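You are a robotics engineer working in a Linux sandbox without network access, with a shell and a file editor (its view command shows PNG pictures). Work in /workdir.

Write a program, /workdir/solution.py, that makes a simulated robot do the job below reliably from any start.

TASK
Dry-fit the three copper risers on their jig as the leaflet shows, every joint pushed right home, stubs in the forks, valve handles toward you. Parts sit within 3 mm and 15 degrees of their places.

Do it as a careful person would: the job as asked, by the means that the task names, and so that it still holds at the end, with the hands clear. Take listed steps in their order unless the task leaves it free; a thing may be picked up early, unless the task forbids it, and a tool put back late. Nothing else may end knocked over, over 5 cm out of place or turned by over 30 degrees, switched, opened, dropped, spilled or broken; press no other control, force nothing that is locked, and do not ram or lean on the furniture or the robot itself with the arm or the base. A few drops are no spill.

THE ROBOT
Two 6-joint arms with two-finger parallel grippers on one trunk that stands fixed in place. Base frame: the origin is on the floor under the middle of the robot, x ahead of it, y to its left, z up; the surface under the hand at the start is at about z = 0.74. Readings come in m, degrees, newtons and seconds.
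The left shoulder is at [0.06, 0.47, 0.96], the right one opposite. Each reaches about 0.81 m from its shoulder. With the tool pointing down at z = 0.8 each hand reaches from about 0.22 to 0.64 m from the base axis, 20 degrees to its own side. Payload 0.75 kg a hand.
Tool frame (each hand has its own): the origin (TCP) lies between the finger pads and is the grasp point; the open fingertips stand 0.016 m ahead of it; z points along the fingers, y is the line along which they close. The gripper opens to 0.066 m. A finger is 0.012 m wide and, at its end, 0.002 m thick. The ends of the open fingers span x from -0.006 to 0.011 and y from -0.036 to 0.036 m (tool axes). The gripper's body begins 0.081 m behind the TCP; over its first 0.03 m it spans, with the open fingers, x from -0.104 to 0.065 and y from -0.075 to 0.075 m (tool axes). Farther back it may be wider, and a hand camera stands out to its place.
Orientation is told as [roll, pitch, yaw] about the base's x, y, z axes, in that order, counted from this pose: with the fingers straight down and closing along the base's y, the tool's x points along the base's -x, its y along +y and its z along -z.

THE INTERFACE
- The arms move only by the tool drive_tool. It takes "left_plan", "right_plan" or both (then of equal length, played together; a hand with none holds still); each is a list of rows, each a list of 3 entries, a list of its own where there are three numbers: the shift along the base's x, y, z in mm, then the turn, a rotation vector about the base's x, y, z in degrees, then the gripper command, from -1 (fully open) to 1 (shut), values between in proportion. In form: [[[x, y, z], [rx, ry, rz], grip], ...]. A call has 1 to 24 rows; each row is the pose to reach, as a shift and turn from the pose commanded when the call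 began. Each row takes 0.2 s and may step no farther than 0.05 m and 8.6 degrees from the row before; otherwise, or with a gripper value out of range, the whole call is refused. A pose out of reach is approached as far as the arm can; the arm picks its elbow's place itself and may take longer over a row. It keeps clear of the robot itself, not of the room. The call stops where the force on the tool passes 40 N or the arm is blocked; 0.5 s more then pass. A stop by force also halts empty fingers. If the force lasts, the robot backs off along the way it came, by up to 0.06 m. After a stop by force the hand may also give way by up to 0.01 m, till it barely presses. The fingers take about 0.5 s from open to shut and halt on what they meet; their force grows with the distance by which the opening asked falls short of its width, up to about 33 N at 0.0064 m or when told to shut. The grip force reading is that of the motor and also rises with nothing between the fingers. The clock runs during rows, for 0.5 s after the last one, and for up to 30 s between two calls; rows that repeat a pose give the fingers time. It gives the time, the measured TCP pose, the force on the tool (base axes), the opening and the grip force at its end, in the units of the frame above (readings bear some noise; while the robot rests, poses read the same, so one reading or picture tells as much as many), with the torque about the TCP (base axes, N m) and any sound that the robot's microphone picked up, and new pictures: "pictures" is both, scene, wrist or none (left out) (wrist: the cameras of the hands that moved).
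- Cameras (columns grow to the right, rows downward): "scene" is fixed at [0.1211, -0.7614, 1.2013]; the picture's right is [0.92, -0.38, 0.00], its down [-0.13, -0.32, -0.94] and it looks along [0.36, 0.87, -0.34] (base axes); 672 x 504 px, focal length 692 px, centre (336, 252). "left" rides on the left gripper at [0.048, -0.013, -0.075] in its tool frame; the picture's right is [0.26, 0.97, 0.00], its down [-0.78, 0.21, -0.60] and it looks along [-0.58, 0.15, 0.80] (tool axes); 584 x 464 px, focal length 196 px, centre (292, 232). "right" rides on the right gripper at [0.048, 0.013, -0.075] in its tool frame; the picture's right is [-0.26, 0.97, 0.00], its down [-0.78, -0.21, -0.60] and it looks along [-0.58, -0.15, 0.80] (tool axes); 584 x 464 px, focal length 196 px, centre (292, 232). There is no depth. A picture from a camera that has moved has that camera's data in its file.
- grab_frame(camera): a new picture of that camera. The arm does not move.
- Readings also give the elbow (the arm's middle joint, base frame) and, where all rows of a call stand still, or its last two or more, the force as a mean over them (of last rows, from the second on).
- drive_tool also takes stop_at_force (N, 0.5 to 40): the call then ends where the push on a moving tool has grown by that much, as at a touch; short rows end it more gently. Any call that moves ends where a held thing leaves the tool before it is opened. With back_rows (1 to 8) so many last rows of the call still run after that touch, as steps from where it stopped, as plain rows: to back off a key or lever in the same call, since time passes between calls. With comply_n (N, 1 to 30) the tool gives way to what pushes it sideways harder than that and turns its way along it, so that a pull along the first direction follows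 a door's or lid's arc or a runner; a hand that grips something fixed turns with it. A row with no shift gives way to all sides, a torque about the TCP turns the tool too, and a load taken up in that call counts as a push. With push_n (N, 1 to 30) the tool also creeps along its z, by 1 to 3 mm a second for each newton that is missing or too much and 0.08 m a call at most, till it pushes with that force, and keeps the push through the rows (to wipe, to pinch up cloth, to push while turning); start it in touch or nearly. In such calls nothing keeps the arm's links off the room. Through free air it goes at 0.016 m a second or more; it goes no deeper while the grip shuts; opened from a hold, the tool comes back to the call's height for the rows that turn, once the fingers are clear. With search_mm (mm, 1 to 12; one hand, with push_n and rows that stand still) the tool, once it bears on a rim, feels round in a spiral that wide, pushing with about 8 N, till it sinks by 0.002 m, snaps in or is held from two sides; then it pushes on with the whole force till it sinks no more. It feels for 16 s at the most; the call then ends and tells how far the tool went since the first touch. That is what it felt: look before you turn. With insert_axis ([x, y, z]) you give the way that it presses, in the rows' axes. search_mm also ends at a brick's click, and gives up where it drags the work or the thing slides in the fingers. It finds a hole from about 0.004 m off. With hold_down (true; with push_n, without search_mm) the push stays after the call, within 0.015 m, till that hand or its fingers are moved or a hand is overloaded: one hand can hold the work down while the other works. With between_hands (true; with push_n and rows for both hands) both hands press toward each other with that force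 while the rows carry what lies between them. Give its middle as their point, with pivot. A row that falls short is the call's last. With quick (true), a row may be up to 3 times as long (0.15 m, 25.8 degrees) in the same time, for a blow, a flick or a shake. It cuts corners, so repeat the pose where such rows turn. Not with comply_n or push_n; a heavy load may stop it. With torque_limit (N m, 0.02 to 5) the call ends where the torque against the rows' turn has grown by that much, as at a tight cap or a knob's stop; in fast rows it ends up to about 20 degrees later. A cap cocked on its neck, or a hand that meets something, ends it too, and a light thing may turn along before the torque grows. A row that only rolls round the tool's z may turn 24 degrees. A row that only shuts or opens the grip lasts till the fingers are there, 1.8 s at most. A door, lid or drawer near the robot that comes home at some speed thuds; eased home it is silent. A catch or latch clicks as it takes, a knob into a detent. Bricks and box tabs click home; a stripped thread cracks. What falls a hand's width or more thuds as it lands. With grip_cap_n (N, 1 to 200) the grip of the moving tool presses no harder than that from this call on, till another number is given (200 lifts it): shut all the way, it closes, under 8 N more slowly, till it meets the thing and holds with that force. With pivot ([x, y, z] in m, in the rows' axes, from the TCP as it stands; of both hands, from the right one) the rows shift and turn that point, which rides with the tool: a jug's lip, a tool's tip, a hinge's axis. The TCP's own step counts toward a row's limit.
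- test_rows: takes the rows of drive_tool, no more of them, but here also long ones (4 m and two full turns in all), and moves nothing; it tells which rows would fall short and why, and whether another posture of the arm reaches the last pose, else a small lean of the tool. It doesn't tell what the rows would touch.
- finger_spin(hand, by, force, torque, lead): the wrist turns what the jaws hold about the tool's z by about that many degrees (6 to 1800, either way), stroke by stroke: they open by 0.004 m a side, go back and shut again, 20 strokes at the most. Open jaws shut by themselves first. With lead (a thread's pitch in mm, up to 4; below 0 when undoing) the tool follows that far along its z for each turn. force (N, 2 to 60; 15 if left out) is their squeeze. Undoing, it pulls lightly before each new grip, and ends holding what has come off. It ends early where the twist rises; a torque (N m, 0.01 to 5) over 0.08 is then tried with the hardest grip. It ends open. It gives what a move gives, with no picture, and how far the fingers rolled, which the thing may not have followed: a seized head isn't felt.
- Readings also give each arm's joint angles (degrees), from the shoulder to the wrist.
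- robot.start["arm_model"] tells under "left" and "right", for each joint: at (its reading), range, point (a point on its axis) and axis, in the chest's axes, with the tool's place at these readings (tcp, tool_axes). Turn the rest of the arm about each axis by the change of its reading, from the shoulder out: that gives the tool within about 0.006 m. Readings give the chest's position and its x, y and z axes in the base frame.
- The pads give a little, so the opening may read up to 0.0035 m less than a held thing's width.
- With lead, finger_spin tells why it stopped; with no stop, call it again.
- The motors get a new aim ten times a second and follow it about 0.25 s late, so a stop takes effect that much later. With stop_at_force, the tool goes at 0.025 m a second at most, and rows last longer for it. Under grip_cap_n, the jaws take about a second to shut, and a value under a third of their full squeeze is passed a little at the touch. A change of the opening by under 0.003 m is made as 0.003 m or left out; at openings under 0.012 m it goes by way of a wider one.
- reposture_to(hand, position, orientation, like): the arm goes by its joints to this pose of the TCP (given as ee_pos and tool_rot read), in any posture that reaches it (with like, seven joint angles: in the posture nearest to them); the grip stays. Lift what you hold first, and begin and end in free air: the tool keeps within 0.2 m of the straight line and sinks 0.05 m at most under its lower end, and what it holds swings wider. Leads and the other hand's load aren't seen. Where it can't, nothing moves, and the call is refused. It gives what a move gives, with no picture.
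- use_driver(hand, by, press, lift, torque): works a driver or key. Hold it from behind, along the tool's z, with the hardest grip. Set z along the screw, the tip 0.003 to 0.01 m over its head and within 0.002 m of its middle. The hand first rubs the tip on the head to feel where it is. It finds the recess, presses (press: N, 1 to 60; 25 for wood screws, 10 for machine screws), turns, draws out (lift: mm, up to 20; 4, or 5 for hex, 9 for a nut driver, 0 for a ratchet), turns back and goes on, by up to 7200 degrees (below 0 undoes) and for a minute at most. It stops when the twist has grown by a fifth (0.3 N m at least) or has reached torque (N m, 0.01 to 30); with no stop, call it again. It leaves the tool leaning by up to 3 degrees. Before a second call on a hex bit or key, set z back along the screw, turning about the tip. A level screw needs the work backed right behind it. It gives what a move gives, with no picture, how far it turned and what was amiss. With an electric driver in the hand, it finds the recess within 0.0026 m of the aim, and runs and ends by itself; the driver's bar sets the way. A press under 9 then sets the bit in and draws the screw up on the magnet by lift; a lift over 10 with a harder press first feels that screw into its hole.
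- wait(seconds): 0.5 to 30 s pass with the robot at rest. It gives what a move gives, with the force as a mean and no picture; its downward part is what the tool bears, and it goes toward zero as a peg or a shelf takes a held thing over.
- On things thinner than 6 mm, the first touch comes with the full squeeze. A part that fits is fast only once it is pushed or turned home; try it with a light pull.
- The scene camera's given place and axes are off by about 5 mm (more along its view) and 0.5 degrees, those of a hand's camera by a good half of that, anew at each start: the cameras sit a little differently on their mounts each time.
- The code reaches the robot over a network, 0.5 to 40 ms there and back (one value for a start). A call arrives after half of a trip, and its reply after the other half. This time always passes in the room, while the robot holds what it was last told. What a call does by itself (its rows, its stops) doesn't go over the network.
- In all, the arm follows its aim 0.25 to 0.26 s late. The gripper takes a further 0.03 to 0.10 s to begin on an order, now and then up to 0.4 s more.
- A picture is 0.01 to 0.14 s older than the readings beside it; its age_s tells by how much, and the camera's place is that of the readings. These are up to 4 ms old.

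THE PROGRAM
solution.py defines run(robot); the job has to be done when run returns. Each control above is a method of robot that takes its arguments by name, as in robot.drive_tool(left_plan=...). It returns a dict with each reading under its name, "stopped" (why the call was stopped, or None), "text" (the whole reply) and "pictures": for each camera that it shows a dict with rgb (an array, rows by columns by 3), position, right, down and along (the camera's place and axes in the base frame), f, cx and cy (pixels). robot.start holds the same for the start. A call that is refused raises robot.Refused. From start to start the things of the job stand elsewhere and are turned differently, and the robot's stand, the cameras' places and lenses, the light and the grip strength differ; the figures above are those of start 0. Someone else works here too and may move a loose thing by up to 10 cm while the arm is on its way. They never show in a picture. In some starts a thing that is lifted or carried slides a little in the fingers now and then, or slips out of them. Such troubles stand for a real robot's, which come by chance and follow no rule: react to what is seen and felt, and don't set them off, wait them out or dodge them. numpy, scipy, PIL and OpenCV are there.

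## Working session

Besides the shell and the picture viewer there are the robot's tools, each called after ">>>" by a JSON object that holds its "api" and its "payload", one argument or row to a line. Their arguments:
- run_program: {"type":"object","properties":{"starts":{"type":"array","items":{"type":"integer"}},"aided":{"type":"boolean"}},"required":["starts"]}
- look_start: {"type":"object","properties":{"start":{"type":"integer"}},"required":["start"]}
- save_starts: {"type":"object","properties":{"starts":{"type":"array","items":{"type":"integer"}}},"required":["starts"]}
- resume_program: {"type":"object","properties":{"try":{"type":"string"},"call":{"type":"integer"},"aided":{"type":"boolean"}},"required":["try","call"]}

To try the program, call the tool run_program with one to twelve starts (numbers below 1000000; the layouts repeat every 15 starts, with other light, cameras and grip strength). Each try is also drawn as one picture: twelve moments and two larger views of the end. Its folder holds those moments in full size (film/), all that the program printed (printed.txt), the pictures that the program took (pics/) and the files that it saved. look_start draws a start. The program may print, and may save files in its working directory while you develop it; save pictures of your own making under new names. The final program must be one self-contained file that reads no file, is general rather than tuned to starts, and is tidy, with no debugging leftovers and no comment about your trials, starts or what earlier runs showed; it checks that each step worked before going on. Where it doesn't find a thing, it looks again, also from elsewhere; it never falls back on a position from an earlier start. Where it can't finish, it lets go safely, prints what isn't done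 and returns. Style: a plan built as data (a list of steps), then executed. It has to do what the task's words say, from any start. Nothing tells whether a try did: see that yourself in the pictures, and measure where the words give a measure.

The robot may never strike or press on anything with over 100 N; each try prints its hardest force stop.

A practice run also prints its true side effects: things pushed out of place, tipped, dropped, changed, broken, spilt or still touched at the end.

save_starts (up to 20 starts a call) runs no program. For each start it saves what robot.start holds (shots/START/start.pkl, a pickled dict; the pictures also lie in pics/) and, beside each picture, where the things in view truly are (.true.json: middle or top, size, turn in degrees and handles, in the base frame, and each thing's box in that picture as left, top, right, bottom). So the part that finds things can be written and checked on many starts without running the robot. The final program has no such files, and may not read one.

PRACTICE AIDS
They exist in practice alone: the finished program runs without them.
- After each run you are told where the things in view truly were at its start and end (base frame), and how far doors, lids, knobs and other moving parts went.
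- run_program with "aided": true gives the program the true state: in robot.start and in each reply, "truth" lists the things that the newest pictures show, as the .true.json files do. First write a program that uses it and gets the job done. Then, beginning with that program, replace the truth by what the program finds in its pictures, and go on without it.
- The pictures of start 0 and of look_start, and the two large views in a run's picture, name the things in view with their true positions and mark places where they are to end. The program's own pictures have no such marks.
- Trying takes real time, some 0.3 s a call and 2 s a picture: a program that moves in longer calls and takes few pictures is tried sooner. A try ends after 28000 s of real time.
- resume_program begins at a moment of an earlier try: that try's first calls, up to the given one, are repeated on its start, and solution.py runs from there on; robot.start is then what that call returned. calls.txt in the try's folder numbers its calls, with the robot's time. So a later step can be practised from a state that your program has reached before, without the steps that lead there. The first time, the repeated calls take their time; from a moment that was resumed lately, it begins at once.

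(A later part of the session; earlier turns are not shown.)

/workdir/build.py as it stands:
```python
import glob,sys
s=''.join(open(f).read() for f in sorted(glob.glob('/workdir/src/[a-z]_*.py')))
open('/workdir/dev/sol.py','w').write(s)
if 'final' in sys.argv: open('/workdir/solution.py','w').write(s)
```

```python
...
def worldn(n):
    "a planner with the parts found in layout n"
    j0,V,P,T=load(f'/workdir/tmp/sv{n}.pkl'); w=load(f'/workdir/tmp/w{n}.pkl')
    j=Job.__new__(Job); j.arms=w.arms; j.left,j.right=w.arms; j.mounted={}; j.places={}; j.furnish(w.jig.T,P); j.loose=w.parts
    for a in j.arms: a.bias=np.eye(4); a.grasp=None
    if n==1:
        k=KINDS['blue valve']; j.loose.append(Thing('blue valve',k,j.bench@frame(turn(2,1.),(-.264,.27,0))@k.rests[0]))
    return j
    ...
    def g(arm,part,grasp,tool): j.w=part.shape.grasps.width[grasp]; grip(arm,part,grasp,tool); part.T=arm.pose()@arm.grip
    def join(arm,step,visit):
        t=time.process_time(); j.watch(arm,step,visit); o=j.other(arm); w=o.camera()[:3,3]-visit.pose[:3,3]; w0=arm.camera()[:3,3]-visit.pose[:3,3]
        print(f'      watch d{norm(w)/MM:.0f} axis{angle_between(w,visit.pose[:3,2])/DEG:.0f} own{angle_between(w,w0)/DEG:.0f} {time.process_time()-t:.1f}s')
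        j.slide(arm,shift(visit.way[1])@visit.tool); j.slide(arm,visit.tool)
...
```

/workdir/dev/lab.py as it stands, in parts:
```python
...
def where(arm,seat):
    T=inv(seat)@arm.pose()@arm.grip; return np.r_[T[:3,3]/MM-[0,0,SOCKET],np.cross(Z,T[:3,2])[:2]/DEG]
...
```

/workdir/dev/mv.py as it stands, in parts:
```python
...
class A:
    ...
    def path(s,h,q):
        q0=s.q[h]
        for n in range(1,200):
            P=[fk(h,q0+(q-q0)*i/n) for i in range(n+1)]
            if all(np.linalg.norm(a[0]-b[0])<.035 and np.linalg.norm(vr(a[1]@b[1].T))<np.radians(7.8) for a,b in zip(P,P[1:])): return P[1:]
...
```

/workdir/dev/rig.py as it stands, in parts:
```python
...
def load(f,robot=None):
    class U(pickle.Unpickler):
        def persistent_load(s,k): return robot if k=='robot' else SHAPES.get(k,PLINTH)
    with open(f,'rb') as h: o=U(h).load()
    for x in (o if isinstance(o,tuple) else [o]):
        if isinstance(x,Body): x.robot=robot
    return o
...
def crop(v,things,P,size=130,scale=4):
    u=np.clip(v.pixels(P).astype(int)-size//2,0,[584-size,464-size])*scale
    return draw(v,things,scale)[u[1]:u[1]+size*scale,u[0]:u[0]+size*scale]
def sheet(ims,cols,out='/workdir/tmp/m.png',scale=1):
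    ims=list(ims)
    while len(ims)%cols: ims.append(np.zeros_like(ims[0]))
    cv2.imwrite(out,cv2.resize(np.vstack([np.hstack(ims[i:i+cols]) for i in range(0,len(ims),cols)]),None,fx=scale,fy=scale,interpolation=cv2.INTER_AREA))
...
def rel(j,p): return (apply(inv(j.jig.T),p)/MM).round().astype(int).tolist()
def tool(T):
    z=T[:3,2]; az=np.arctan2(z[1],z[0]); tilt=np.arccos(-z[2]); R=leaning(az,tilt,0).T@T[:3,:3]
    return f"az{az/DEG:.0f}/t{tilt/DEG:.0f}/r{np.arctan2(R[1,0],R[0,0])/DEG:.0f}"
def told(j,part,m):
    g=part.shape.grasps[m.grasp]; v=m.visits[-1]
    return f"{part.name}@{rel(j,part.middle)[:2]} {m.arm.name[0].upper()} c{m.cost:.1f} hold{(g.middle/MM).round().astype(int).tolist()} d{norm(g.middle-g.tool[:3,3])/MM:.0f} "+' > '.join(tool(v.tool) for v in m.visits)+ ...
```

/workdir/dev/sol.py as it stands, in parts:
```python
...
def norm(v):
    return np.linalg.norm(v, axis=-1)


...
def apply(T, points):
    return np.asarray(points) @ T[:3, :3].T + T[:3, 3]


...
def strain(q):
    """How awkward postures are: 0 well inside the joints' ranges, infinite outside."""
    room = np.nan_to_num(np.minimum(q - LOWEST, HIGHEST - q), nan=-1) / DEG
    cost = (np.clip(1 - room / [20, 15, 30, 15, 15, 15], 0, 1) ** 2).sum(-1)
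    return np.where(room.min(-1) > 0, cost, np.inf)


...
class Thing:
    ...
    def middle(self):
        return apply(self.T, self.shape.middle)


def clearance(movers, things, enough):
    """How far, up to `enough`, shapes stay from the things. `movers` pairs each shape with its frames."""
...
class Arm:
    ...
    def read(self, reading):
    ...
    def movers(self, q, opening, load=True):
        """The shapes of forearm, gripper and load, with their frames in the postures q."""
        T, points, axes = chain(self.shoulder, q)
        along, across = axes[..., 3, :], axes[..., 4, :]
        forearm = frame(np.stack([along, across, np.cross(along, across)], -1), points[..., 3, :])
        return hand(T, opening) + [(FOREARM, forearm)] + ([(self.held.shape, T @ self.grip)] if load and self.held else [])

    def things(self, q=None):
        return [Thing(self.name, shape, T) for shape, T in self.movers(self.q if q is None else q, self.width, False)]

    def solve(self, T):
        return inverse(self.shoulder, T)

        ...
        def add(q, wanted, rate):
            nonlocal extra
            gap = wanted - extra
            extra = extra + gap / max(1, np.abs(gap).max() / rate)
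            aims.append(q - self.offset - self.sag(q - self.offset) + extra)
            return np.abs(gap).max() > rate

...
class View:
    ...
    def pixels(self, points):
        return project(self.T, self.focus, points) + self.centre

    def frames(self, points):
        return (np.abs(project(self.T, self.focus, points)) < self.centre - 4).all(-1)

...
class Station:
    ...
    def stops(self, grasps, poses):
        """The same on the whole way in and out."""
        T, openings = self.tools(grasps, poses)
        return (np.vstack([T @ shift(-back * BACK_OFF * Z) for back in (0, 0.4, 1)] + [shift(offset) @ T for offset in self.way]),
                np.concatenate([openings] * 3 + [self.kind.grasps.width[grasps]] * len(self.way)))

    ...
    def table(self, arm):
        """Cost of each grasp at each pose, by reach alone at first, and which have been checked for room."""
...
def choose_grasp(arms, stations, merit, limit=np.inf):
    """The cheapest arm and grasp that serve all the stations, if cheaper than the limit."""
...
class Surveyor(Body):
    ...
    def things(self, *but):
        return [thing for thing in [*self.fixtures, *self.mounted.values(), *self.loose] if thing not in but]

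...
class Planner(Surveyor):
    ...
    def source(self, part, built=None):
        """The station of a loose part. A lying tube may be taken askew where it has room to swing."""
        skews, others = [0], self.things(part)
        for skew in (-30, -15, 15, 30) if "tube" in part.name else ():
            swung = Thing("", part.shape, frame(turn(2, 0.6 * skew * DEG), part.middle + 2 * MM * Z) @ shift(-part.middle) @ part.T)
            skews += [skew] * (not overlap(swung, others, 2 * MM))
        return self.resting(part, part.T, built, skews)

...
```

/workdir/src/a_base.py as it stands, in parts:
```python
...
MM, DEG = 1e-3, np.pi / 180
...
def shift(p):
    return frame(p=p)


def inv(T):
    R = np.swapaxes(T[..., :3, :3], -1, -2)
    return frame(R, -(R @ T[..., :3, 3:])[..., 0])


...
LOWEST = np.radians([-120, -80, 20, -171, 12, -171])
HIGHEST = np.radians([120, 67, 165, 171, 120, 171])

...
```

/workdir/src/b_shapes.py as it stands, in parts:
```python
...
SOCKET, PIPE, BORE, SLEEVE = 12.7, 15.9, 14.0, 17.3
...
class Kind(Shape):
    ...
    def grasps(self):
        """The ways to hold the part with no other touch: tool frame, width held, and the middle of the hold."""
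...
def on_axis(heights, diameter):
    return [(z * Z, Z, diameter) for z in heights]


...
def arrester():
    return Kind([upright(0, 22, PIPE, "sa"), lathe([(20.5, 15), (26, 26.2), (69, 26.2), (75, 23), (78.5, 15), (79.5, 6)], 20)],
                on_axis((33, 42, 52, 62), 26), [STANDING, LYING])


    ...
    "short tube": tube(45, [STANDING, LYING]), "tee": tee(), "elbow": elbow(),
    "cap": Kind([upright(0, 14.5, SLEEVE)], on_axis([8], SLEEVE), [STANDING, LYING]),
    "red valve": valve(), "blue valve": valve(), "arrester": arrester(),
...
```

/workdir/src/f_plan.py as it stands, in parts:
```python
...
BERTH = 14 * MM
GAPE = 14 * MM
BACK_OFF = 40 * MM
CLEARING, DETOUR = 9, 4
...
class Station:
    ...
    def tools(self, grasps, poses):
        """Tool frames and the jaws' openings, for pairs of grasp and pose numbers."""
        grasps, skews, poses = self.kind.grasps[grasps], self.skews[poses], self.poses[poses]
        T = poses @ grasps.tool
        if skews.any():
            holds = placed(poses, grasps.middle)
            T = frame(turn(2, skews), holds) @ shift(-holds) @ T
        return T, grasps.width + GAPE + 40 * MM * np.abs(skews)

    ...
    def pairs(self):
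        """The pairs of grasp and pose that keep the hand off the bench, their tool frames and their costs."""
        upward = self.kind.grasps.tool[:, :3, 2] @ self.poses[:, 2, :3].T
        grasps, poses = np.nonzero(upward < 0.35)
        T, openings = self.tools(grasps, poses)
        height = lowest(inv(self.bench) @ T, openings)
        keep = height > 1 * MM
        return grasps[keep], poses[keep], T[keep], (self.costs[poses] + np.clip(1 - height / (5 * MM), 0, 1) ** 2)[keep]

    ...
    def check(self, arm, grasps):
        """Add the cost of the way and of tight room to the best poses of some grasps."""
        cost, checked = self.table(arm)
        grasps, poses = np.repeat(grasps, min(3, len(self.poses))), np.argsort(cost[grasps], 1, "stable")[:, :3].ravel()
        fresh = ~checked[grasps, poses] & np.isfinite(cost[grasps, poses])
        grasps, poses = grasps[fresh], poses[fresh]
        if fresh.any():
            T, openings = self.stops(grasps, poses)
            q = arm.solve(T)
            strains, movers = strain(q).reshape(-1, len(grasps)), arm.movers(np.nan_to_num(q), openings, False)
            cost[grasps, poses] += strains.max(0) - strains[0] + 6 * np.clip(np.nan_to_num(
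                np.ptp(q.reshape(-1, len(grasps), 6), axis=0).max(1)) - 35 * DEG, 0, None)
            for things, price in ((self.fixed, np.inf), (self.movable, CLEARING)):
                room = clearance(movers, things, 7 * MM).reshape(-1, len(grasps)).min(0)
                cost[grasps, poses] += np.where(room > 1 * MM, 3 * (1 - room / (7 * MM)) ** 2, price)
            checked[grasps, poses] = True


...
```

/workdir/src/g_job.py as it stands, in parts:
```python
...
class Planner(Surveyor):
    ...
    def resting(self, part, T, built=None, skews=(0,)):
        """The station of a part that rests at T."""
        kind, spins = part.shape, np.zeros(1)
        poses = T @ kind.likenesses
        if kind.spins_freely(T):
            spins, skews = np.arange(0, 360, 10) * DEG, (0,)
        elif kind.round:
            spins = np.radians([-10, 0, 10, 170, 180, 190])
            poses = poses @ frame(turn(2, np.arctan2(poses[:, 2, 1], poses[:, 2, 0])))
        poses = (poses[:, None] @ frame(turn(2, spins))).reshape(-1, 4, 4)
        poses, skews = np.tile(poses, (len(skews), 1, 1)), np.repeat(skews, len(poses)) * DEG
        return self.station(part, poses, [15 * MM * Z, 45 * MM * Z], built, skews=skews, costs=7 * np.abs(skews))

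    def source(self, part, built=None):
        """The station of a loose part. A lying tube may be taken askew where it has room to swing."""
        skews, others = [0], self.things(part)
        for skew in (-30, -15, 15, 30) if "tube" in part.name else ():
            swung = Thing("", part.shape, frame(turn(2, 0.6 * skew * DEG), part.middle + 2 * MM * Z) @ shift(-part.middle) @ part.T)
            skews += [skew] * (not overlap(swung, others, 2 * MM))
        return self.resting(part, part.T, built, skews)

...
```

```bash
cd /workdir; cat > tmp/p3.py <<'E'
import sys; sys.path.insert(0,'/workdir/dev')
from ghost import *
for n in range(15):
    j=worldn(n); out=[]
    for p in j.loose:
        t=time.process_time()
        m=choose_grasp(j.arms,[j.source(p)],p.shape.carrying)
        if not m or m.cost>4: out.append(f"   {p.name} {(apply(inv(j.jig.T),p.middle)/MM).round(1)} "+(told(j,p,m) if m else 'NONE'))
    print(n,j.jig.T[:2,3]); print('\n'.join(out),flush=True)
E
OMP_NUM_THREADS=1 timeout 560 python3 tmp/p3.py
```

```text
0 [0.55 0.  ]
   long tube [  69.2 -201.6  -10.7] long tube@[69, -202] R c4.2 hold[0, 0, 40] d12 az83/t19/r180 STAGE[69, -202, -11]
1 [0.54 0.1 ]
   long tube [  26.5 -193.3   -9.7] long tube@[27, -193] R c4.5 hold[0, 0, 89] d12 az76/t10/r-0 STAGE[26, -193, -10]
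   cap [ 58.6 -20.1 -11.7] NONE
2 [0.6  0.09]
   long tube [  68.7 -214.6   -9.5] NONE
3 [ 0.54 -0.05]

4 [0.6 0. ]
   long tube [  67.1 -171.2  -10.2] NONE
   short tube [-160.7  354.     4.4] short tube@[-161, 354] L c9.5 hold[0, 0, 18] d8 az40/t50/r-1 STAGE[-161, 354, 4] BLOCK arrester
   red valve [ 55.7 -33.7   5.5] NONE
5 [0.65 0.06]
   long tube [  31.9 -216.2   -9.5] NONE
6 [0.54 0.  ]
   cap [  3.2 140.3 -11.2] NONE
7 [ 0.55 -0.  ]
   long tube [  97.4 -187.6   -9.3] NONE
   cap [ 57.   71.9 -11.2] NONE
   cap [-71.8 135.5 -11. ] NONE
8 [0.54 0.  ]
   cap [ 77.9 -90.9 -11.9] NONE
9 [ 0.64 -0.06]
   long tube [  45.7 -221.7   -9.8] long tube@[46, -222] R c6.2 hold[0, 0, 19] d12 az49/t30/r-0 STAGE[46, -222, -10]
10 [0.54 0.  ]
   long tube [ -75.8 -183.2   -5.1] long tube@[-76, -183] R c10.2 hold[0, 0, 89] d8 az90/t19/r-0 STAGE[-76, -183, -5] BLOCK long tube
11 [ 0.6 -0.1]
   long tube [  79.9 -156.3   -9.9] long tube@[80, -156] R c4.3 hold[0, 0, 54] d12 az70/t40/r-0 STAGE[80, -156, -10]
   short tube [117.2 211.    3.3] NONE
   arrester [49.5 75.9 22.9] NONE
12 [0.6  0.01]
   long tube [  80.6 -234.8   -9.4] long tube@[81, -235] R c6.0 hold[0, 0, 12] d12 az30/t40/r0 STAGE[80, -235, -9]
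   arrester [55.5 48.9 23. ] NONE
13 [ 0.59 -0.  ]

14 [0.59 0.  ]
   long tube [  73.  -173.8  -10.1] long tube@[73, -174] R c6.1 hold[0, 0, 54] d12 az61/t40/r-0 STAGE[73, -174, -10]
```

```bash
cd /workdir; cat > tmp/p4.py <<'E'
import sys; sys.path.insert(0,'/workdir/dev')
from ghost import *
C=[(1,58,-20),(2,69,-214),(4,67,-171),(4,56,-34),(5,32,-216),(6,3,140),(7,97,-188),(7,57,72),(7,-72,135),(8,78,-91),(11,117,211),(11,50,76),(12,55,49)]
def case(n,x,y):
    j=worldn(n); return j,min(j.loose,key=lambda p:norm(np.array(rel(j,p.middle)[:2])-(x,y)))
if __name__=='__main__':
  for c in C:
    j,p=case(*c); st=j.source(p); L=inv(j.jig.T)@j.fixtures[3].T; A=(inv(j.jig.T)@p.T)[:3,2]
    print(c,p.name,p.middle/MM,'axis yaw',round(np.arctan2(A[1],A[0])/DEG),'leaflet',L[:2,3]/MM,round(np.arctan2(L[1,0],L[0,0])/DEG),'skews',np.unique(st.skews)/DEG)
    for arm in j.arms:
        cost,_=st.table(arm); g,k=np.nonzero(np.isfinite(cost))
        if not len(g): print('   ',arm.name,'no reach'); continue
        if len(g)>4000: i=RNG.choice(len(g),4000,False); g,k=g[i],k[i]
        T,o=st.stops(g,k); q=arm.solve(T); ok=np.isfinite(strain(q).reshape(-1,len(g))).all(0); mv=arm.movers(np.nan_to_num(q),o,False)
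        rooms=np.array([clearance(mv,[t],7*MM).reshape(-1,len(g)).min(0) for t in st.fixed]); worst=np.where(ok,rooms.min(0),-1); b=worst.argmax()
        print('   ',arm.name,len(g),ok.sum(),'best',round(worst[b]/MM,1),[(st.fixed[i].name,i,round(rooms[i,b]/MM,1)) for i in np.nonzero(rooms[:,b]<.003)[0].tolist()],tool(T[b]),'strain',cost[g[b],k[b]].round(1))
E
OMP_NUM_THREADS=1 timeout 560 python3 tmp/p4.py 2>&1 | sed 's/np.float64//g'
```

```text
(1, 58, -20) cap [601.15  83.98 745.01] axis yaw -74 leaflet [137.94 -29.93] 9 skews [0.]
    left no reach
    right no reach
(2, 69, -214) long tube [ 665.71 -120.26  745.18] axis yaw 70 leaflet [133.52  11.47] 6 skews [-30. -15.   0.  15.  30.]
    left no reach
    right 106 100 best -4.7 [('furniture', 10, (-4.7))] az39/t40/r-0 strain 5.0
(4, 67, -171) long tube [ 671.65 -166.43  746.54] axis yaw 113 leaflet [126.23  74.39] -5 skews [-30. -15.   0.  15.  30.]
    left no reach
    right no reach
(4, 56, -34) red valve [659.24 -29.02 761.68] axis yaw -138 leaflet [126.23  74.39] -5 skews [0.]
    left no reach
    right no reach
(5, 32, -216) long tube [ 682.72 -159.85  749.59] axis yaw 79 leaflet [136.14  -5.88] 8 skews [-30. -15.   0.  15.  30.]
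    left no reach
    right 74 74 best -14.7 [('furniture', 4, (-2.6)), ('furniture', 10, (-14.7))] az49/t40/r-0 strain 5.0
(6, 3, 140) cap [545.73 142.86 748.77] axis yaw -109 leaflet [57.38 10.93] 4 skews [0.]
    left 168 168 best -1.2 [('furniture', 3, (-1.2))] az63/t0/r-28 strain 0.8
    right no reach
(7, 97, -188) long tube [ 644.2  -191.32  742.53] axis yaw 115 leaflet [140.    -6.42] 0 skews [-30. -15.   0.  15.  30.]
    left no reach
    right no reach
(7, 57, 72) cap [604.52  68.25 742.  ] axis yaw -129 leaflet [140.    -6.42] 0 skews [0.]
    left 9 9 best -4.3 [('jig', 0, (-4.3)), ('flange', 14, (-4.0))] az-40/t29/r-0 strain 1.1
    right no reach
(7, -72, 135) cap [475.92 132.22 743.9 ] axis yaw -83 leaflet [140.    -6.42] 0 skews [0.]
    left 248 244 best -0.7 [('jig', 0, (1.0)), ('furniture', 3, (-0.7))] az142/t1/r-118 strain 0.1
    right no reach
(8, 78, -91) cap [620.54 -88.62 742.72] axis yaw 175 leaflet [145.82 -25.44] 7 skews [0.]
    left no reach
    right no reach
(11, 117, 211) short tube [714.31 108.34 762.55] axis yaw -164 leaflet [141.85 -17.28] -1 skews [0.]
    left no reach
    right no reach
(11, 50, 76) arrester [645.68 -26.25 782.09] axis yaw 10 leaflet [141.85 -17.28] -1 skews [0.]
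    left no reach
    right 122 109 best -2.9 [('jig', 0, (-2.9))] az20/t49/r180 strain 0.8
(12, 55, 49) arrester [651.43  57.61 776.6 ] axis yaw -53 leaflet [136.15  62.32] -10 skews [0.]
    left 225 210 best 0.9 [('jig', 0, (0.9))] az-49/t39/r180 strain 1.2
    right no reach
```

```bash
cd /workdir; python3 - <<'E'
import pickle,glob
s=pickle.load(open(sorted(glob.glob('shots/*/start.pkl'))[0],'rb'))
for j in s['arm_model']['right']['joints'] if 'joints' in s['arm_model']['right'] else s['arm_model']['right']: print(j)
E
cat > tmp/p5.py <<'E'
import sys; sys.path.insert(0,'/workdir/dev')
from ghost import *
for n in range(15):
    j0,V,P,T=load(f'/workdir/tmp/sv{n}.pkl'); j=worldn(n)
    print(n,[(a.offset/DEG).round(1) for a in j.arms], [(p.name,round(min(norm((p.middle-a.shoulder)[:2]) for a in j.arms),3)) for p in j.loose if min(norm((p.middle-a.shoulder)[:2]) for a in j.arms)>.66])
E
OMP_NUM_THREADS=1 timeout 560 python3 tmp/p5.py 2>&1 | sed 's/np.float64//g; s/array//g'
```

```text
at
range
point
axis
slides
tcp
tool_axes
0 [([-1. ,  0.5, -0.2,  3.9, -0.7, -3.5]), ([ 0. ,  0.1,  0.2,  0.5, -2. ,  0.2])] [('cap', (0.663)), ('cap', (0.671)), ('red valve', (0.726))]
1 [([ 0. ,  0.5, -0.5,  1.4,  2.2,  2. ]), ([-0. ,  0. , -0. ,  1.4, -0.6, -3.9])] [('arrester', (0.71)), ('cap', (0.665))]
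2 [([-1.1,  0.7, -0.9,  1.7, -1.2,  2.8]), ([ 0.4,  0.6, -0.5, -3.2,  1. ,  3.3])] [('long tube', (0.699)), ('arrester', (0.682))]
3 [([-0.1,  0.5, -0.3,  1.7,  1.4, -1.7]), ([ 0.7,  0.5, -0.4, -1.2, -0.4,  1. ])] []
4 [([-0.9,  0.2,  0.2,  3.6, -2.1,  4.1]), ([ 0.1,  0.3, -0.3,  0.6, -2.8,  0.7])] [('long tube', (0.683)), ('red valve', (0.744))]
5 [([-1.1,  0.1, -0.2,  4.7,  0.3, -2.6]), ([ 0.5, -0.1, -0.1, -0. , -1.7,  0.8])] [('long tube', (0.696)), ('arrester', (0.691))]
6 [([ 1.6, -0.2, -0.1, -3.4,  1.9,  1.6]), ([ 1.1, -0.1,  0.1, -1.8, -0.8, -1.2])] []
7 [([ 0. ,  0.5, -0.2, -1.2, -1.7, -2.4]), ([ 0.8,  0.6,  0.1, -3.7, -0.7, -1.1])] [('cap', (0.677))]
8 [([-0.1,  0.7, -0.8,  0.8,  2.2,  3.1]), ([ 1. ,  0.5, -0.1, -2.3,  0.1, -0.6])] [('cap', (0.678)), ('short tube', (0.717))]
9 [([ 0.1, -0.4,  0.3, -2. , -1.3,  5.3]), ([-0.8, -0.3,  0.1,  0.6,  1.9,  0.5])] []
10 [([-0.2,  0.2,  0. ,  1.3,  1.7,  1.5]), ([ 0.4,  0.3, -0.2, -0.4,  0.9, -0.4])] []
11 [([-1.5, -0.1, -0. ,  3.4, -0.9, -2.3]), ([-1. ,  0.1, -0.4,  2. ,  1. ,  0.5])] [('short tube', (0.748)), ('arrester', (0.735))]
12 [([-0.4,  0.9, -0.6,  3.5,  1.6,  1.5]), ([ 1.4,  0.8, -0.7, -2. , -1.5,  2.3])] [('long tube', (0.666)), ('arrester', (0.721))]
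13 [([ 0.8, -0.3,  0.5, -3. , -0.5,  0.9]), ([-0.6,  0.1, -0.1,  1.2,  1. , -1.7])] []
14 [([ 1. , -0.3,  0.5, -1.7,  1.3,  2.9]), ([ 0.2, -0. ,  0.1,  0.7, -0.4,  2.4])] [('long tube', (0.677))]
```

```bash
cd /workdir; python3 - <<'E'
import pickle,glob
s=pickle.load(open(sorted(glob.glob('shots/*/start.pkl'))[0],'rb'))
m=s['arm_model']['right']; print(m['range'],m['at'],m['slides'])
E
grep -h -i "short\|limit" runs/0*/calls.txt | head -10; cat > tmp/p6.py <<'E'
import sys; sys.path.insert(0,'/workdir/dev')
from ghost import *
ims=[]
for n in (4,11):
    j0,V,P,T=load(f'/workdir/tmp/sv{n}.pkl'); j=worldn(n)
    for p in j.loose:
        if min(norm((p.middle-a.shoulder)[:2]) for a in j.arms)>.73:
            v=sorted([v for v in V if v.frames(p.middle[None])[0]],key=lambda v:norm(v.eye-p.middle))[:2]
            ims+=[crop(x,j.things(),p.middle,200,2) for x in v]
sheet(ims,3)
E
OMP_NUM_THREADS=1 python3 tmp/p6.py
```

```text
[[-175.0, 175.0], [-104.0, 70.0], [0.0, 0.0], [2.0, 178.0], [-175.0, 175.0], [-105.0, 126.0], [-175.0, 175.0]] [52.13, 17.46, 0.0, 74.29, 0.07, 89.52, 51.8] [False, False, False, False, False, False, False]
```

View /workdir/tmp/m.png

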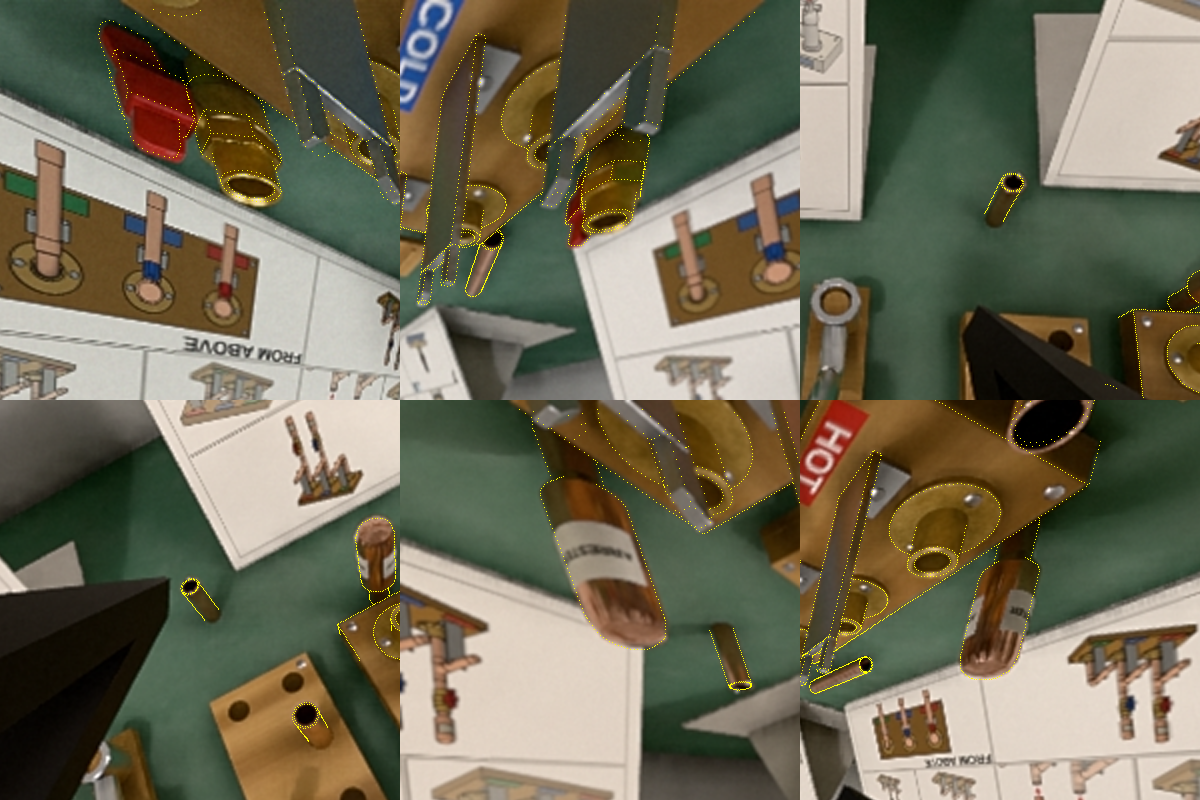

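```bash
cd /workdir; python3 - <<'E'
def sub(p,*pairs):
    s=open(p).read()
    for a,b in zip(pairs[::2],pairs[1::2]):
        assert a in s,(p,a); s=s.replace(a,b)
    open(p,'w').write(s)
open('dev/ed.py','w').write('''def sub(p,*pairs):
    p='/workdir/'+p; s=open(p).read()
    for a,b in zip(pairs[::2],pairs[1::2]):
        assert a in s,(p,a); s=s.replace(a,b)
    open(p,'w').write(s)
def between(p,a,b,new):
    p='/workdir/'+p; s=open(p).read(); i=s.index(a); k=s.index(b,i) if b else len(s)
    open(p,'w').write(s[:i]+new+s[k:])
''')
sub('src/a_base.py','[120, 67, 165','[120, 69.5, 165')
sub('src/b_shapes.py','on_axis([8], SLEEVE)','on_axis((8, 11), SLEEVE)','on_axis((33, 42, 52, 62), 26)','on_axis((33, 42, 51, 60, 66), 26)')
sub('src/f_plan.py','GAPE = 14 * MM','GAPE = 11 * MM',
 'keep = height > 1 * MM','keep = height > 0',
 '(self.costs[poses] + np.clip(1 - height / (5 * MM), 0, 1) ** 2)[keep]','(self.costs[poses] + 2 * np.clip(1 - height / (4 * MM), 0, 1) ** 2)[keep]',
 '''            for things, price in ((self.fixed, np.inf), (self.movable, CLEARING)):
                room = clearance(movers, things, 7 * MM).reshape(-1, len(grasps)).min(0)
                cost[grasps, poses] += np.where(room > 1 * MM, 3 * (1 - room / (7 * MM)) ** 2, price)''',
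 '''            for things, least, price in ((self.fixed, -MM, np.inf), (self.movable, MM, CLEARING)):
                room = clearance(movers, things, 7 * MM).reshape(-1, len(grasps)).min(0)
                cost[grasps, poses] += np.where(room > least, 5 * (1 - room / (7 * MM)) ** 3, price)''',
 'grasps.width + GAPE + 40 * MM * np.abs(skews)','(grasps.width + 11 * MM * np.abs(np.sin(skews))) / np.cos(skews) + GAPE')
sub('src/g_job.py','''        poses = T @ kind.likenesses
''','''        poses = shift(max(-apply(inv(self.bench) @ T, kind.skin)[:, 2].min(), 0) * Z) @ T @ kind.likenesses
''','''            spins = np.radians([-10, 0, 10, 170, 180, 190])
''','''            spins = np.add.outer((0, 180), np.arange(-20, 21, 10) if len(skews) > 1 else (-10, 0, 10)).ravel() * DEG
''','''        for skew in (-30, -15, 15, 30) if "tube" in part.name else ():''','''        far = min(norm(part.middle - arm.shoulder) for arm in self.arms) > 0.64
        for skew in (-45, -30, -15, 15, 30, 45) if far and "tube" in part.name else ():''','A lying tube may be taken askew','A tube that lies far off may be taken askew')
E
python3 build.py; sed -i 's/if not m or m.cost>4/if not m or m.cost>4.5/' tmp/p3.py; OMP_NUM_THREADS=1 timeout 560 python3 tmp/p3.py
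```

```text
0 [0.55 0.  ]

1 [0.54 0.1 ]
   cap [ 58.6 -20.1 -11.7] cap@[59, -20] L c8.3 hold[0, 0, 11] d12 az-40/t20/r-0 STAGE[59, -20, -11]
2 [0.6  0.09]
   long tube [  68.7 -214.6   -9.5] long tube@[69, -215] R c7.7 hold[0, 0, 40] d12 az24/t30/r-0 STAGE[69, -215, -9]
3 [ 0.54 -0.05]

4 [0.6 0. ]
   long tube [  67.1 -171.2  -10.2] NONE
   short tube [-160.7  354.     4.4] short tube@[-161, 354] L c8.1 hold[0, 0, 39] d12 az49/t30/r-1 STAGE[-161, 354, 5]
   red valve [ 55.7 -33.7   5.5] NONE
5 [0.65 0.06]
   long tube [  31.9 -216.2   -9.5] long tube@[32, -216] R c11.3 hold[0, 0, 47] d12 az34/t30/r-0 STAGE[32, -216, -9]
6 [0.54 0.  ]
   cap [  3.2 140.3 -11.2] cap@[3, 140] L c16.1 hold[0, 0, 11] d12 az63/t0/r-28 STAGE[3, 140, -11] BLOCK medium tube
7 [ 0.55 -0.  ]
   long tube [  97.4 -187.6   -9.3] long tube@[97, -188] R c7.0 hold[0, 0, 54] d12 az-20/t40/r-0 STAGE[98, -188, -9]
   cap [ 57.   71.9 -11.2] NONE
   cap [-71.8 135.5 -11. ] cap@[-72, 135] L c4.9 hold[0, 0, 11] d12 az142/t1/r-118 STAGE[-72, 135, -11]
8 [0.54 0.  ]

9 [ 0.64 -0.06]

10 [0.54 0.  ]
   long tube [ -75.8 -183.2   -5.1] long tube@[-76, -183] R c5.4 hold[0, 0, 89] d12 az137/t14/r-132 STAGE[-76, -183, -5]
11 [ 0.6 -0.1]
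   short tube [117.2 211.    3.3] NONE
12 [0.6  0.01]

13 [ 0.59 -0.  ]

14 [0.59 0.  ]
   long tube [  73.  -173.8  -10.1] long tube@[73, -174] R c5.8 hold[0, 0, 54] d12 az61/t40/r-0 STAGE[73, -174, -10]
```

```bash
cd /workdir; sed -i 's/^C=.*/C=[(1,58,-20),(4,67,-171),(4,56,-34),(5,32,-216),(6,3,140),(7,57,72),(11,117,211)]/' tmp/p4.py; OMP_NUM_THREADS=1 timeout 560 python3 tmp/p4.py 2>&1 | sed 's/np.float64//g'
```

```text
(1, 58, -20) cap [601.15  83.98 745.01] axis yaw -74 leaflet [137.94 -29.93] 9 skews [0.]
    left 137 137 best -0.6 [('jig', 0, (-0.6))] az-40/t20/r-0 strain 1.1
    right no reach
(4, 67, -171) long tube [ 671.65 -166.43  746.54] axis yaw 113 leaflet [126.23  74.39] -5 skews [-45. -30. -15.   0.  15.  30.  45.]
    left no reach
    right 16 16 best -1.3 [('jig', 0, (2.9)), ('furniture', 4, (1.2)), ('furniture', 10, (-1.3))] az68/t50/r-0 strain 7.2
(4, 56, -34) red valve [659.24 -29.02 761.68] axis yaw -138 leaflet [126.23  74.39] -5 skews [0.]
    left no reach
    right no reach
(5, 32, -216) long tube [ 682.72 -159.85  749.59] axis yaw 79 leaflet [136.14  -5.88] 8 skews [-45. -30. -15.   0.  15.  30.  45.]
    left no reach
    right 178 177 best 1.6 [('furniture', 4, (1.6))] az34/t40/r-0 strain 7.0
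(6, 3, 140) cap [545.73 142.86 748.77] axis yaw -109 leaflet [57.38 10.93] 4 skews [0.]
    left 580 574 best -0.4 [('furniture', 3, (-0.4))] az63/t0/r-28 strain 0.5
    right no reach
(7, 57, 72) cap [604.52  68.25 742.  ] axis yaw -129 leaflet [140.    -6.42] 0 skews [0.]
    left 101 101 best -1.5 [('jig', 0, (-1.5)), ('flange', 14, (-0.2))] az-30/t29/r-180 strain 1.1
    right no reach
(11, 117, 211) short tube [714.31 108.34 762.55] axis yaw -164 leaflet [141.85 -17.28] -1 skews [0.]
    left 12 12 best -7.2 [('furniture', 3, (-4.5)), ('furniture', 5, (-7.2))] az-20/t51/r-180 strain 1.2
    right no reach
```

```bash
cd /workdir; cat > tmp/p7.py <<'E'
import sys; sys.path.insert(0,'/workdir/tmp')
from p4 import *
for c in [(11,117,211),(7,57,72),(4,67,-171)]:
    j,p=case(*c); st=j.source(p); print(c)
    for arm in j.arms:
        cost,_=st.table(arm); g,k=np.nonzero(np.isfinite(cost))
        if not len(g): continue
        T,o=st.stops(g,k); q=arm.solve(T); mv=arm.movers(np.nan_to_num(q),o,False)
        R=np.array([[clearance([m],[t],7*MM).reshape(-1,len(g)) for t in st.fixed] for m in mv]) # mover,thing,stop,cand
        for b in np.argsort(-R.min((0,1,2)))[:8]:
            r=R[...,b]; G=p.shape.grasps[g[b]]
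            print('  ',tool(T[b]),'hold',G.middle[2]/MM,'d',round(norm(G.middle-G.tool[:3,3])/MM),'skew',round(st.skews[k[b]]/DEG),(q[b]/DEG).round(),[('PffA'[m],t,int(r[m,t].argmin()),round(r[m,t].min()/MM,1)) for m,t in np.argwhere(r.min(2)<.002).tolist()])
j0,V,P,T=load(f'/workdir/tmp/sv11.pkl'); j=worldn(11); c=apply(j.jig.T,np.array([-20,330,30])*MM)
n0=j.fixtures[6]; n5=j.fixtures[11]; ims=[]
for n,c in ((n0,c),(n5,apply(j.jig.T,np.array([-40,-320,10])*MM))):
  for v in sorted([v for v in V if v.frames(c[None])[0]],key=lambda v:norm(v.eye-c))[:3]:
    im=cv2.resize(v.rgb[...,::-1],None,fx=2,fy=2,interpolation=cv2.INTER_CUBIC)
    for a,b in n.shape.solids[0].edges:
        u=(v.pixels(apply(n.T,np.linspace(a,b,40)))*2).astype(int)
        for x in u: cv2.circle(im,tuple(map(int,x.clip(-9999,9999))),1,(0,255,255),-1)
    u=np.clip((v.pixels(c)*2).astype(int)-220,0,[1168-440,928-440]); ims.append(im[u[1]:u[1]+440,u[0]:u[0]+440])
sheet(ims,3)
E
OMP_NUM_THREADS=1 timeout 560 python3 tmp/p7.py 2>&1 | sed 's/np.float64//g'
```

```text
(11, 117, 211)
   az-20/t51/r-180 hold 39.0 d 12 skew 0 [-31.  69.  39.  22.  23. 152.] [('P', 3, 0, (-4.5)), ('P', 5, 0, (-7.2))]
   az-20/t51/r0 hold 39.0 d 12 skew 0 [-31.  69.  39.  22.  23. -28.] [('P', 5, 0, (-8.3))]
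   az-30/t51/r0 hold 39.0 d 12 skew 0 [-29.  68.  41.  -3.  20.   5.] [('P', 5, 2, (-11.5))]
   az-30/t51/r0 hold 11.0 d 12 skew 0 [-29.  69.  41.  -4.  20.   5.] [('P', 5, 2, (-15.7))]
   az-30/t51/r0 hold 32.0 d 12 skew 0 [-29.  69.  40.  -4.  20.   5.] [('P', 3, 0, (1.2)), ('P', 5, 2, (-16.1))]
   az-40/t60/r0 hold 11.0 d 8 skew 0 [-25.  69.  47. -72.  13.  79.] [('P', 5, 2, (-29.3)), ('P', 6, 2, (-8.0)), ('f', 5, 2, (-3.1)), ('A', 5, 0, (1.6)), ('A', 6, 2, (1.6))]
   az-40/t60/r0 hold 39.0 d 8 skew 0 [-25.  69.  47. -71.  14.  78.] [('P', 5, 2, (-29.3)), ('P', 6, 2, (-7.8)), ('f', 5, 2, (-3.1)), ('A', 6, 1, (1.5))]
   az-40/t60/r0 hold 32.0 d 12 skew 0 [-25.  68.  49. -76.  13.  84.] [('P', 5, 2, (-30.1)), ('P', 6, 2, (-8.1)), ('f', 5, 2, (-5.5)), ('A', 5, 0, (1.2)), ('A', 6, 2, (-0.3))]
(7, 57, 72)
   az-30/t29/r-180 hold 11.0 d 12 skew 0 [-38.  63.  48.   6.  39. 169.] [('P', 0, 1, (-1.4)), ('f', 0, 0, (-1.5)), ('f', 14, 0, (-0.2))]
   az-61/t29/r179 hold 11.0 d 12 skew 0 [ -32.   66.   42.  -19.   47. -142.] [('P', 0, 3, (-0.7)), ('f', 0, 0, (-3.0)), ('f', 14, 0, (0.6))]
   az-40/t29/r-0 hold 11.0 d 12 skew 0 [-36.  63.  49.  -3.  39.   7.] [('P', 0, 1, (-3.0)), ('f', 0, 0, (-3.1)), ('f', 14, 0, (-2.0))]
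   az-30/t29/r0 hold 11.0 d 12 skew 0 [-38.  63.  48.   6.  39. -11.] [('P', 0, 0, (-3.2)), ('f', 0, 0, (-1.5)), ('f', 14, 0, (-0.2))]
   az-61/t29/r-1 hold 11.0 d 12 skew 0 [-32.  66.  42. -19.  47.  38.] [('P', 0, 0, (-0.9)), ('f', 0, 0, (-3.3)), ('f', 14, 0, (0.6))]
   az-30/t29/r-180 hold 11.0 d 8 skew 0 [-38.  64.  47.   6.  40. 169.] [('P', 0, 1, (-2.7)), ('f', 0, 0, (-3.4)), ('f', 14, 0, (-0.8))]
   az-30/t29/r0 hold 11.0 d 8 skew 0 [-38.  64.  47.   6.  40. -11.] [('P', 0, 1, (-3.5)), ('f', 0, 0, (-3.4)), ('f', 14, 0, (-0.8))]
   az-61/t29/r179 hold 11.0 d 8 skew 0 [ -32.   67.   41.  -19.   47. -143.] [('P', 0, 1, (-1.9)), ('f', 0, 0, (-3.5)), ('f', 14, 0, (-1.2))]
(4, 67, -171)
   az68/t50/r-0 hold 12.0 d 12 skew -45 [ 19.  68.  49.  59.  43. -88.] [('P', 4, 0, (1.2)), ('P', 10, 2, (-1.3))]
   az68/t50/r-0 hold 82.0 d 12 skew -45 [ 19.  68.  49.  59.  43. -88.] [('P', 10, 2, (-2.2))]
   az68/t50/r-0 hold 89.0 d 12 skew -45 [ 20.  68.  49.  59.  42. -87.] [('P', 4, 0, (-0.6)), ('f', 0, 0, (-2.7))]
   az68/t50/r-0 hold 19.0 d 12 skew -45 [ 18.  68.  49.  59.  43. -88.] [('P', 10, 2, (-3.5))]
   az68/t50/r-0 hold 75.0 d 12 skew -45 [ 18.  68.  49.  59.  43. -88.] [('P', 10, 2, (-4.4))]
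   az68/t50/r-0 hold 26.0 d 12 skew -45 [ 18.  68.  48.  59.  44. -88.] [('P', 10, 2, (-5.8))]
   az68/t50/r-0 hold 68.0 d 12 skew -45 [ 18.  68.  48.  59.  44. -88.] [('P', 10, 2, (-5.8))]
   az68/t50/r-0 hold 33.0 d 12 skew -45 [ 17.  68.  48.  59.  44. -88.] [('P', 10, 2, (-5.8))]
```

View /workdir/tmp/m.png

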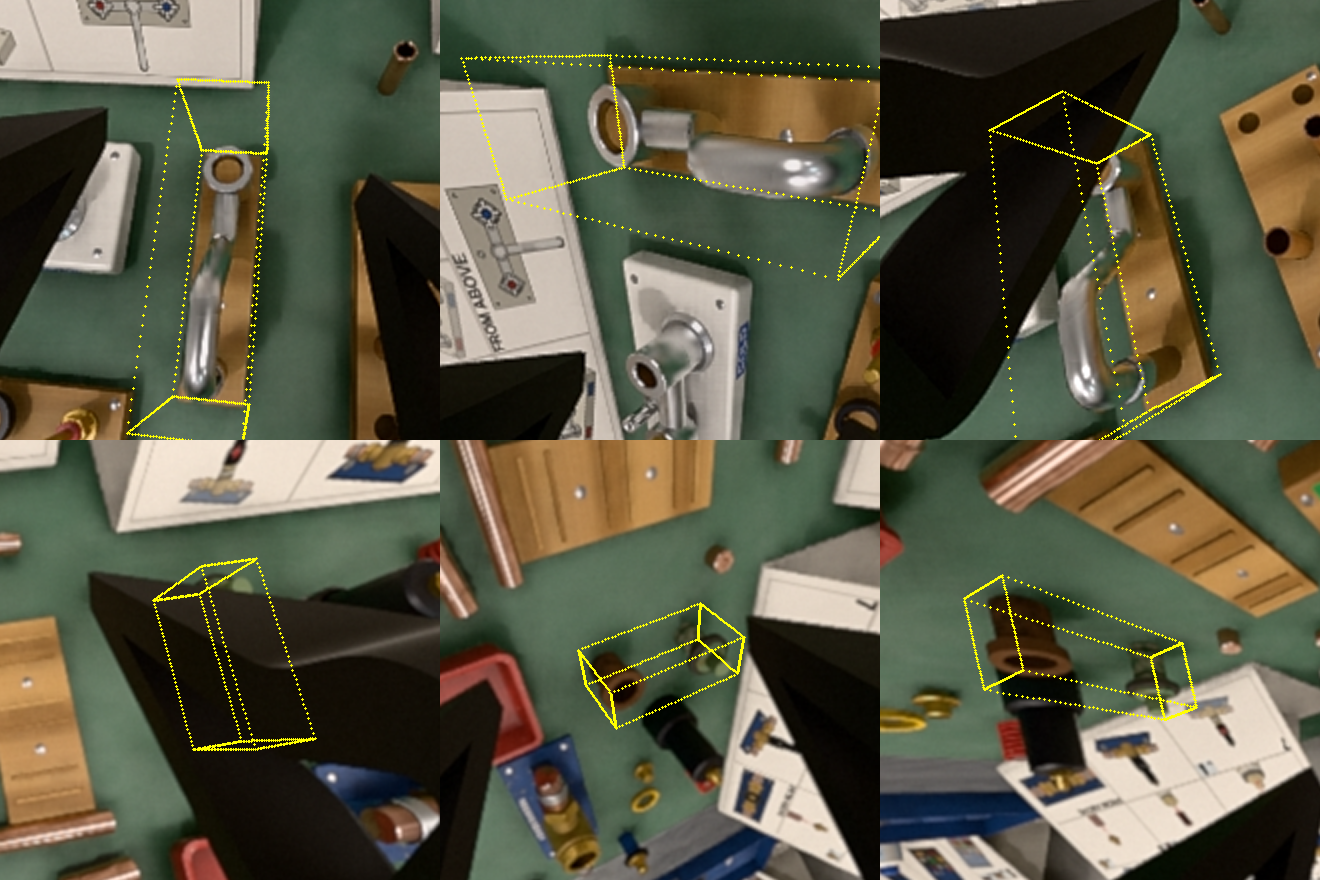

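```bash
cd /workdir; cat > tmp/p8.py <<'E'
import sys; sys.path.insert(0,'/workdir/dev')
from ghost import *
P=[]
for n in range(15):
    j0,V,Q,T=load(f'/workdir/tmp/sv{n}.pkl'); w=load(f'/workdir/tmp/w{n}.pkl'); P.append(apply(inv(w.jig.T),Q)/MM)
P=np.vstack(P)
for (y0,y1),xs in (((300,360),range(-150,70,15)),((-345,-295),range(-120,50,15))):
  for x in xs:
    z=P[(P[:,0]>=x)&(P[:,0]<x+15)&(P[:,1]>y0)&(P[:,1]<y1)&(P[:,2]<130),2]
    print(x,len(z),np.percentile(z,(50,90,97,100)).round() if len(z) else '')
E
OMP_NUM_THREADS=1 timeout 560 python3 tmp/p8.py
```

```text
-150 0 
-135 4 [-6. -6. -6. -6.]
-120 11 [52. 61. 63. 63.]
-105 7 [-7. 23. 52. 64.]
-90 2 [-3.  3.  4.  4.]
-75 2 [-6. -6. -6. -6.]
-60 3 [-10.  -7.  -7.  -7.]
-45 3 [11. 15. 16. 16.]
-30 11 [-5. 10. 16. 19.]
-15 3 [-11.  -7.  -7.  -7.]
0 11 [14. 22. 22. 22.]
15 4 [20. 21. 21. 21.]
30 8 [-10.   5.  18.  23.]
45 0 
60 0 
-120 0 
-105 1 [16. 16. 16. 16.]
-90 0 
-75 3 [-1.  6.  7.  8.]
-60 0 
-45 0 
-30 0 
-15 20 [ 3. 26. 28. 29.]
0 11 [ 3. 23. 24. 24.]
15 0 
30 0 
45 0 
```

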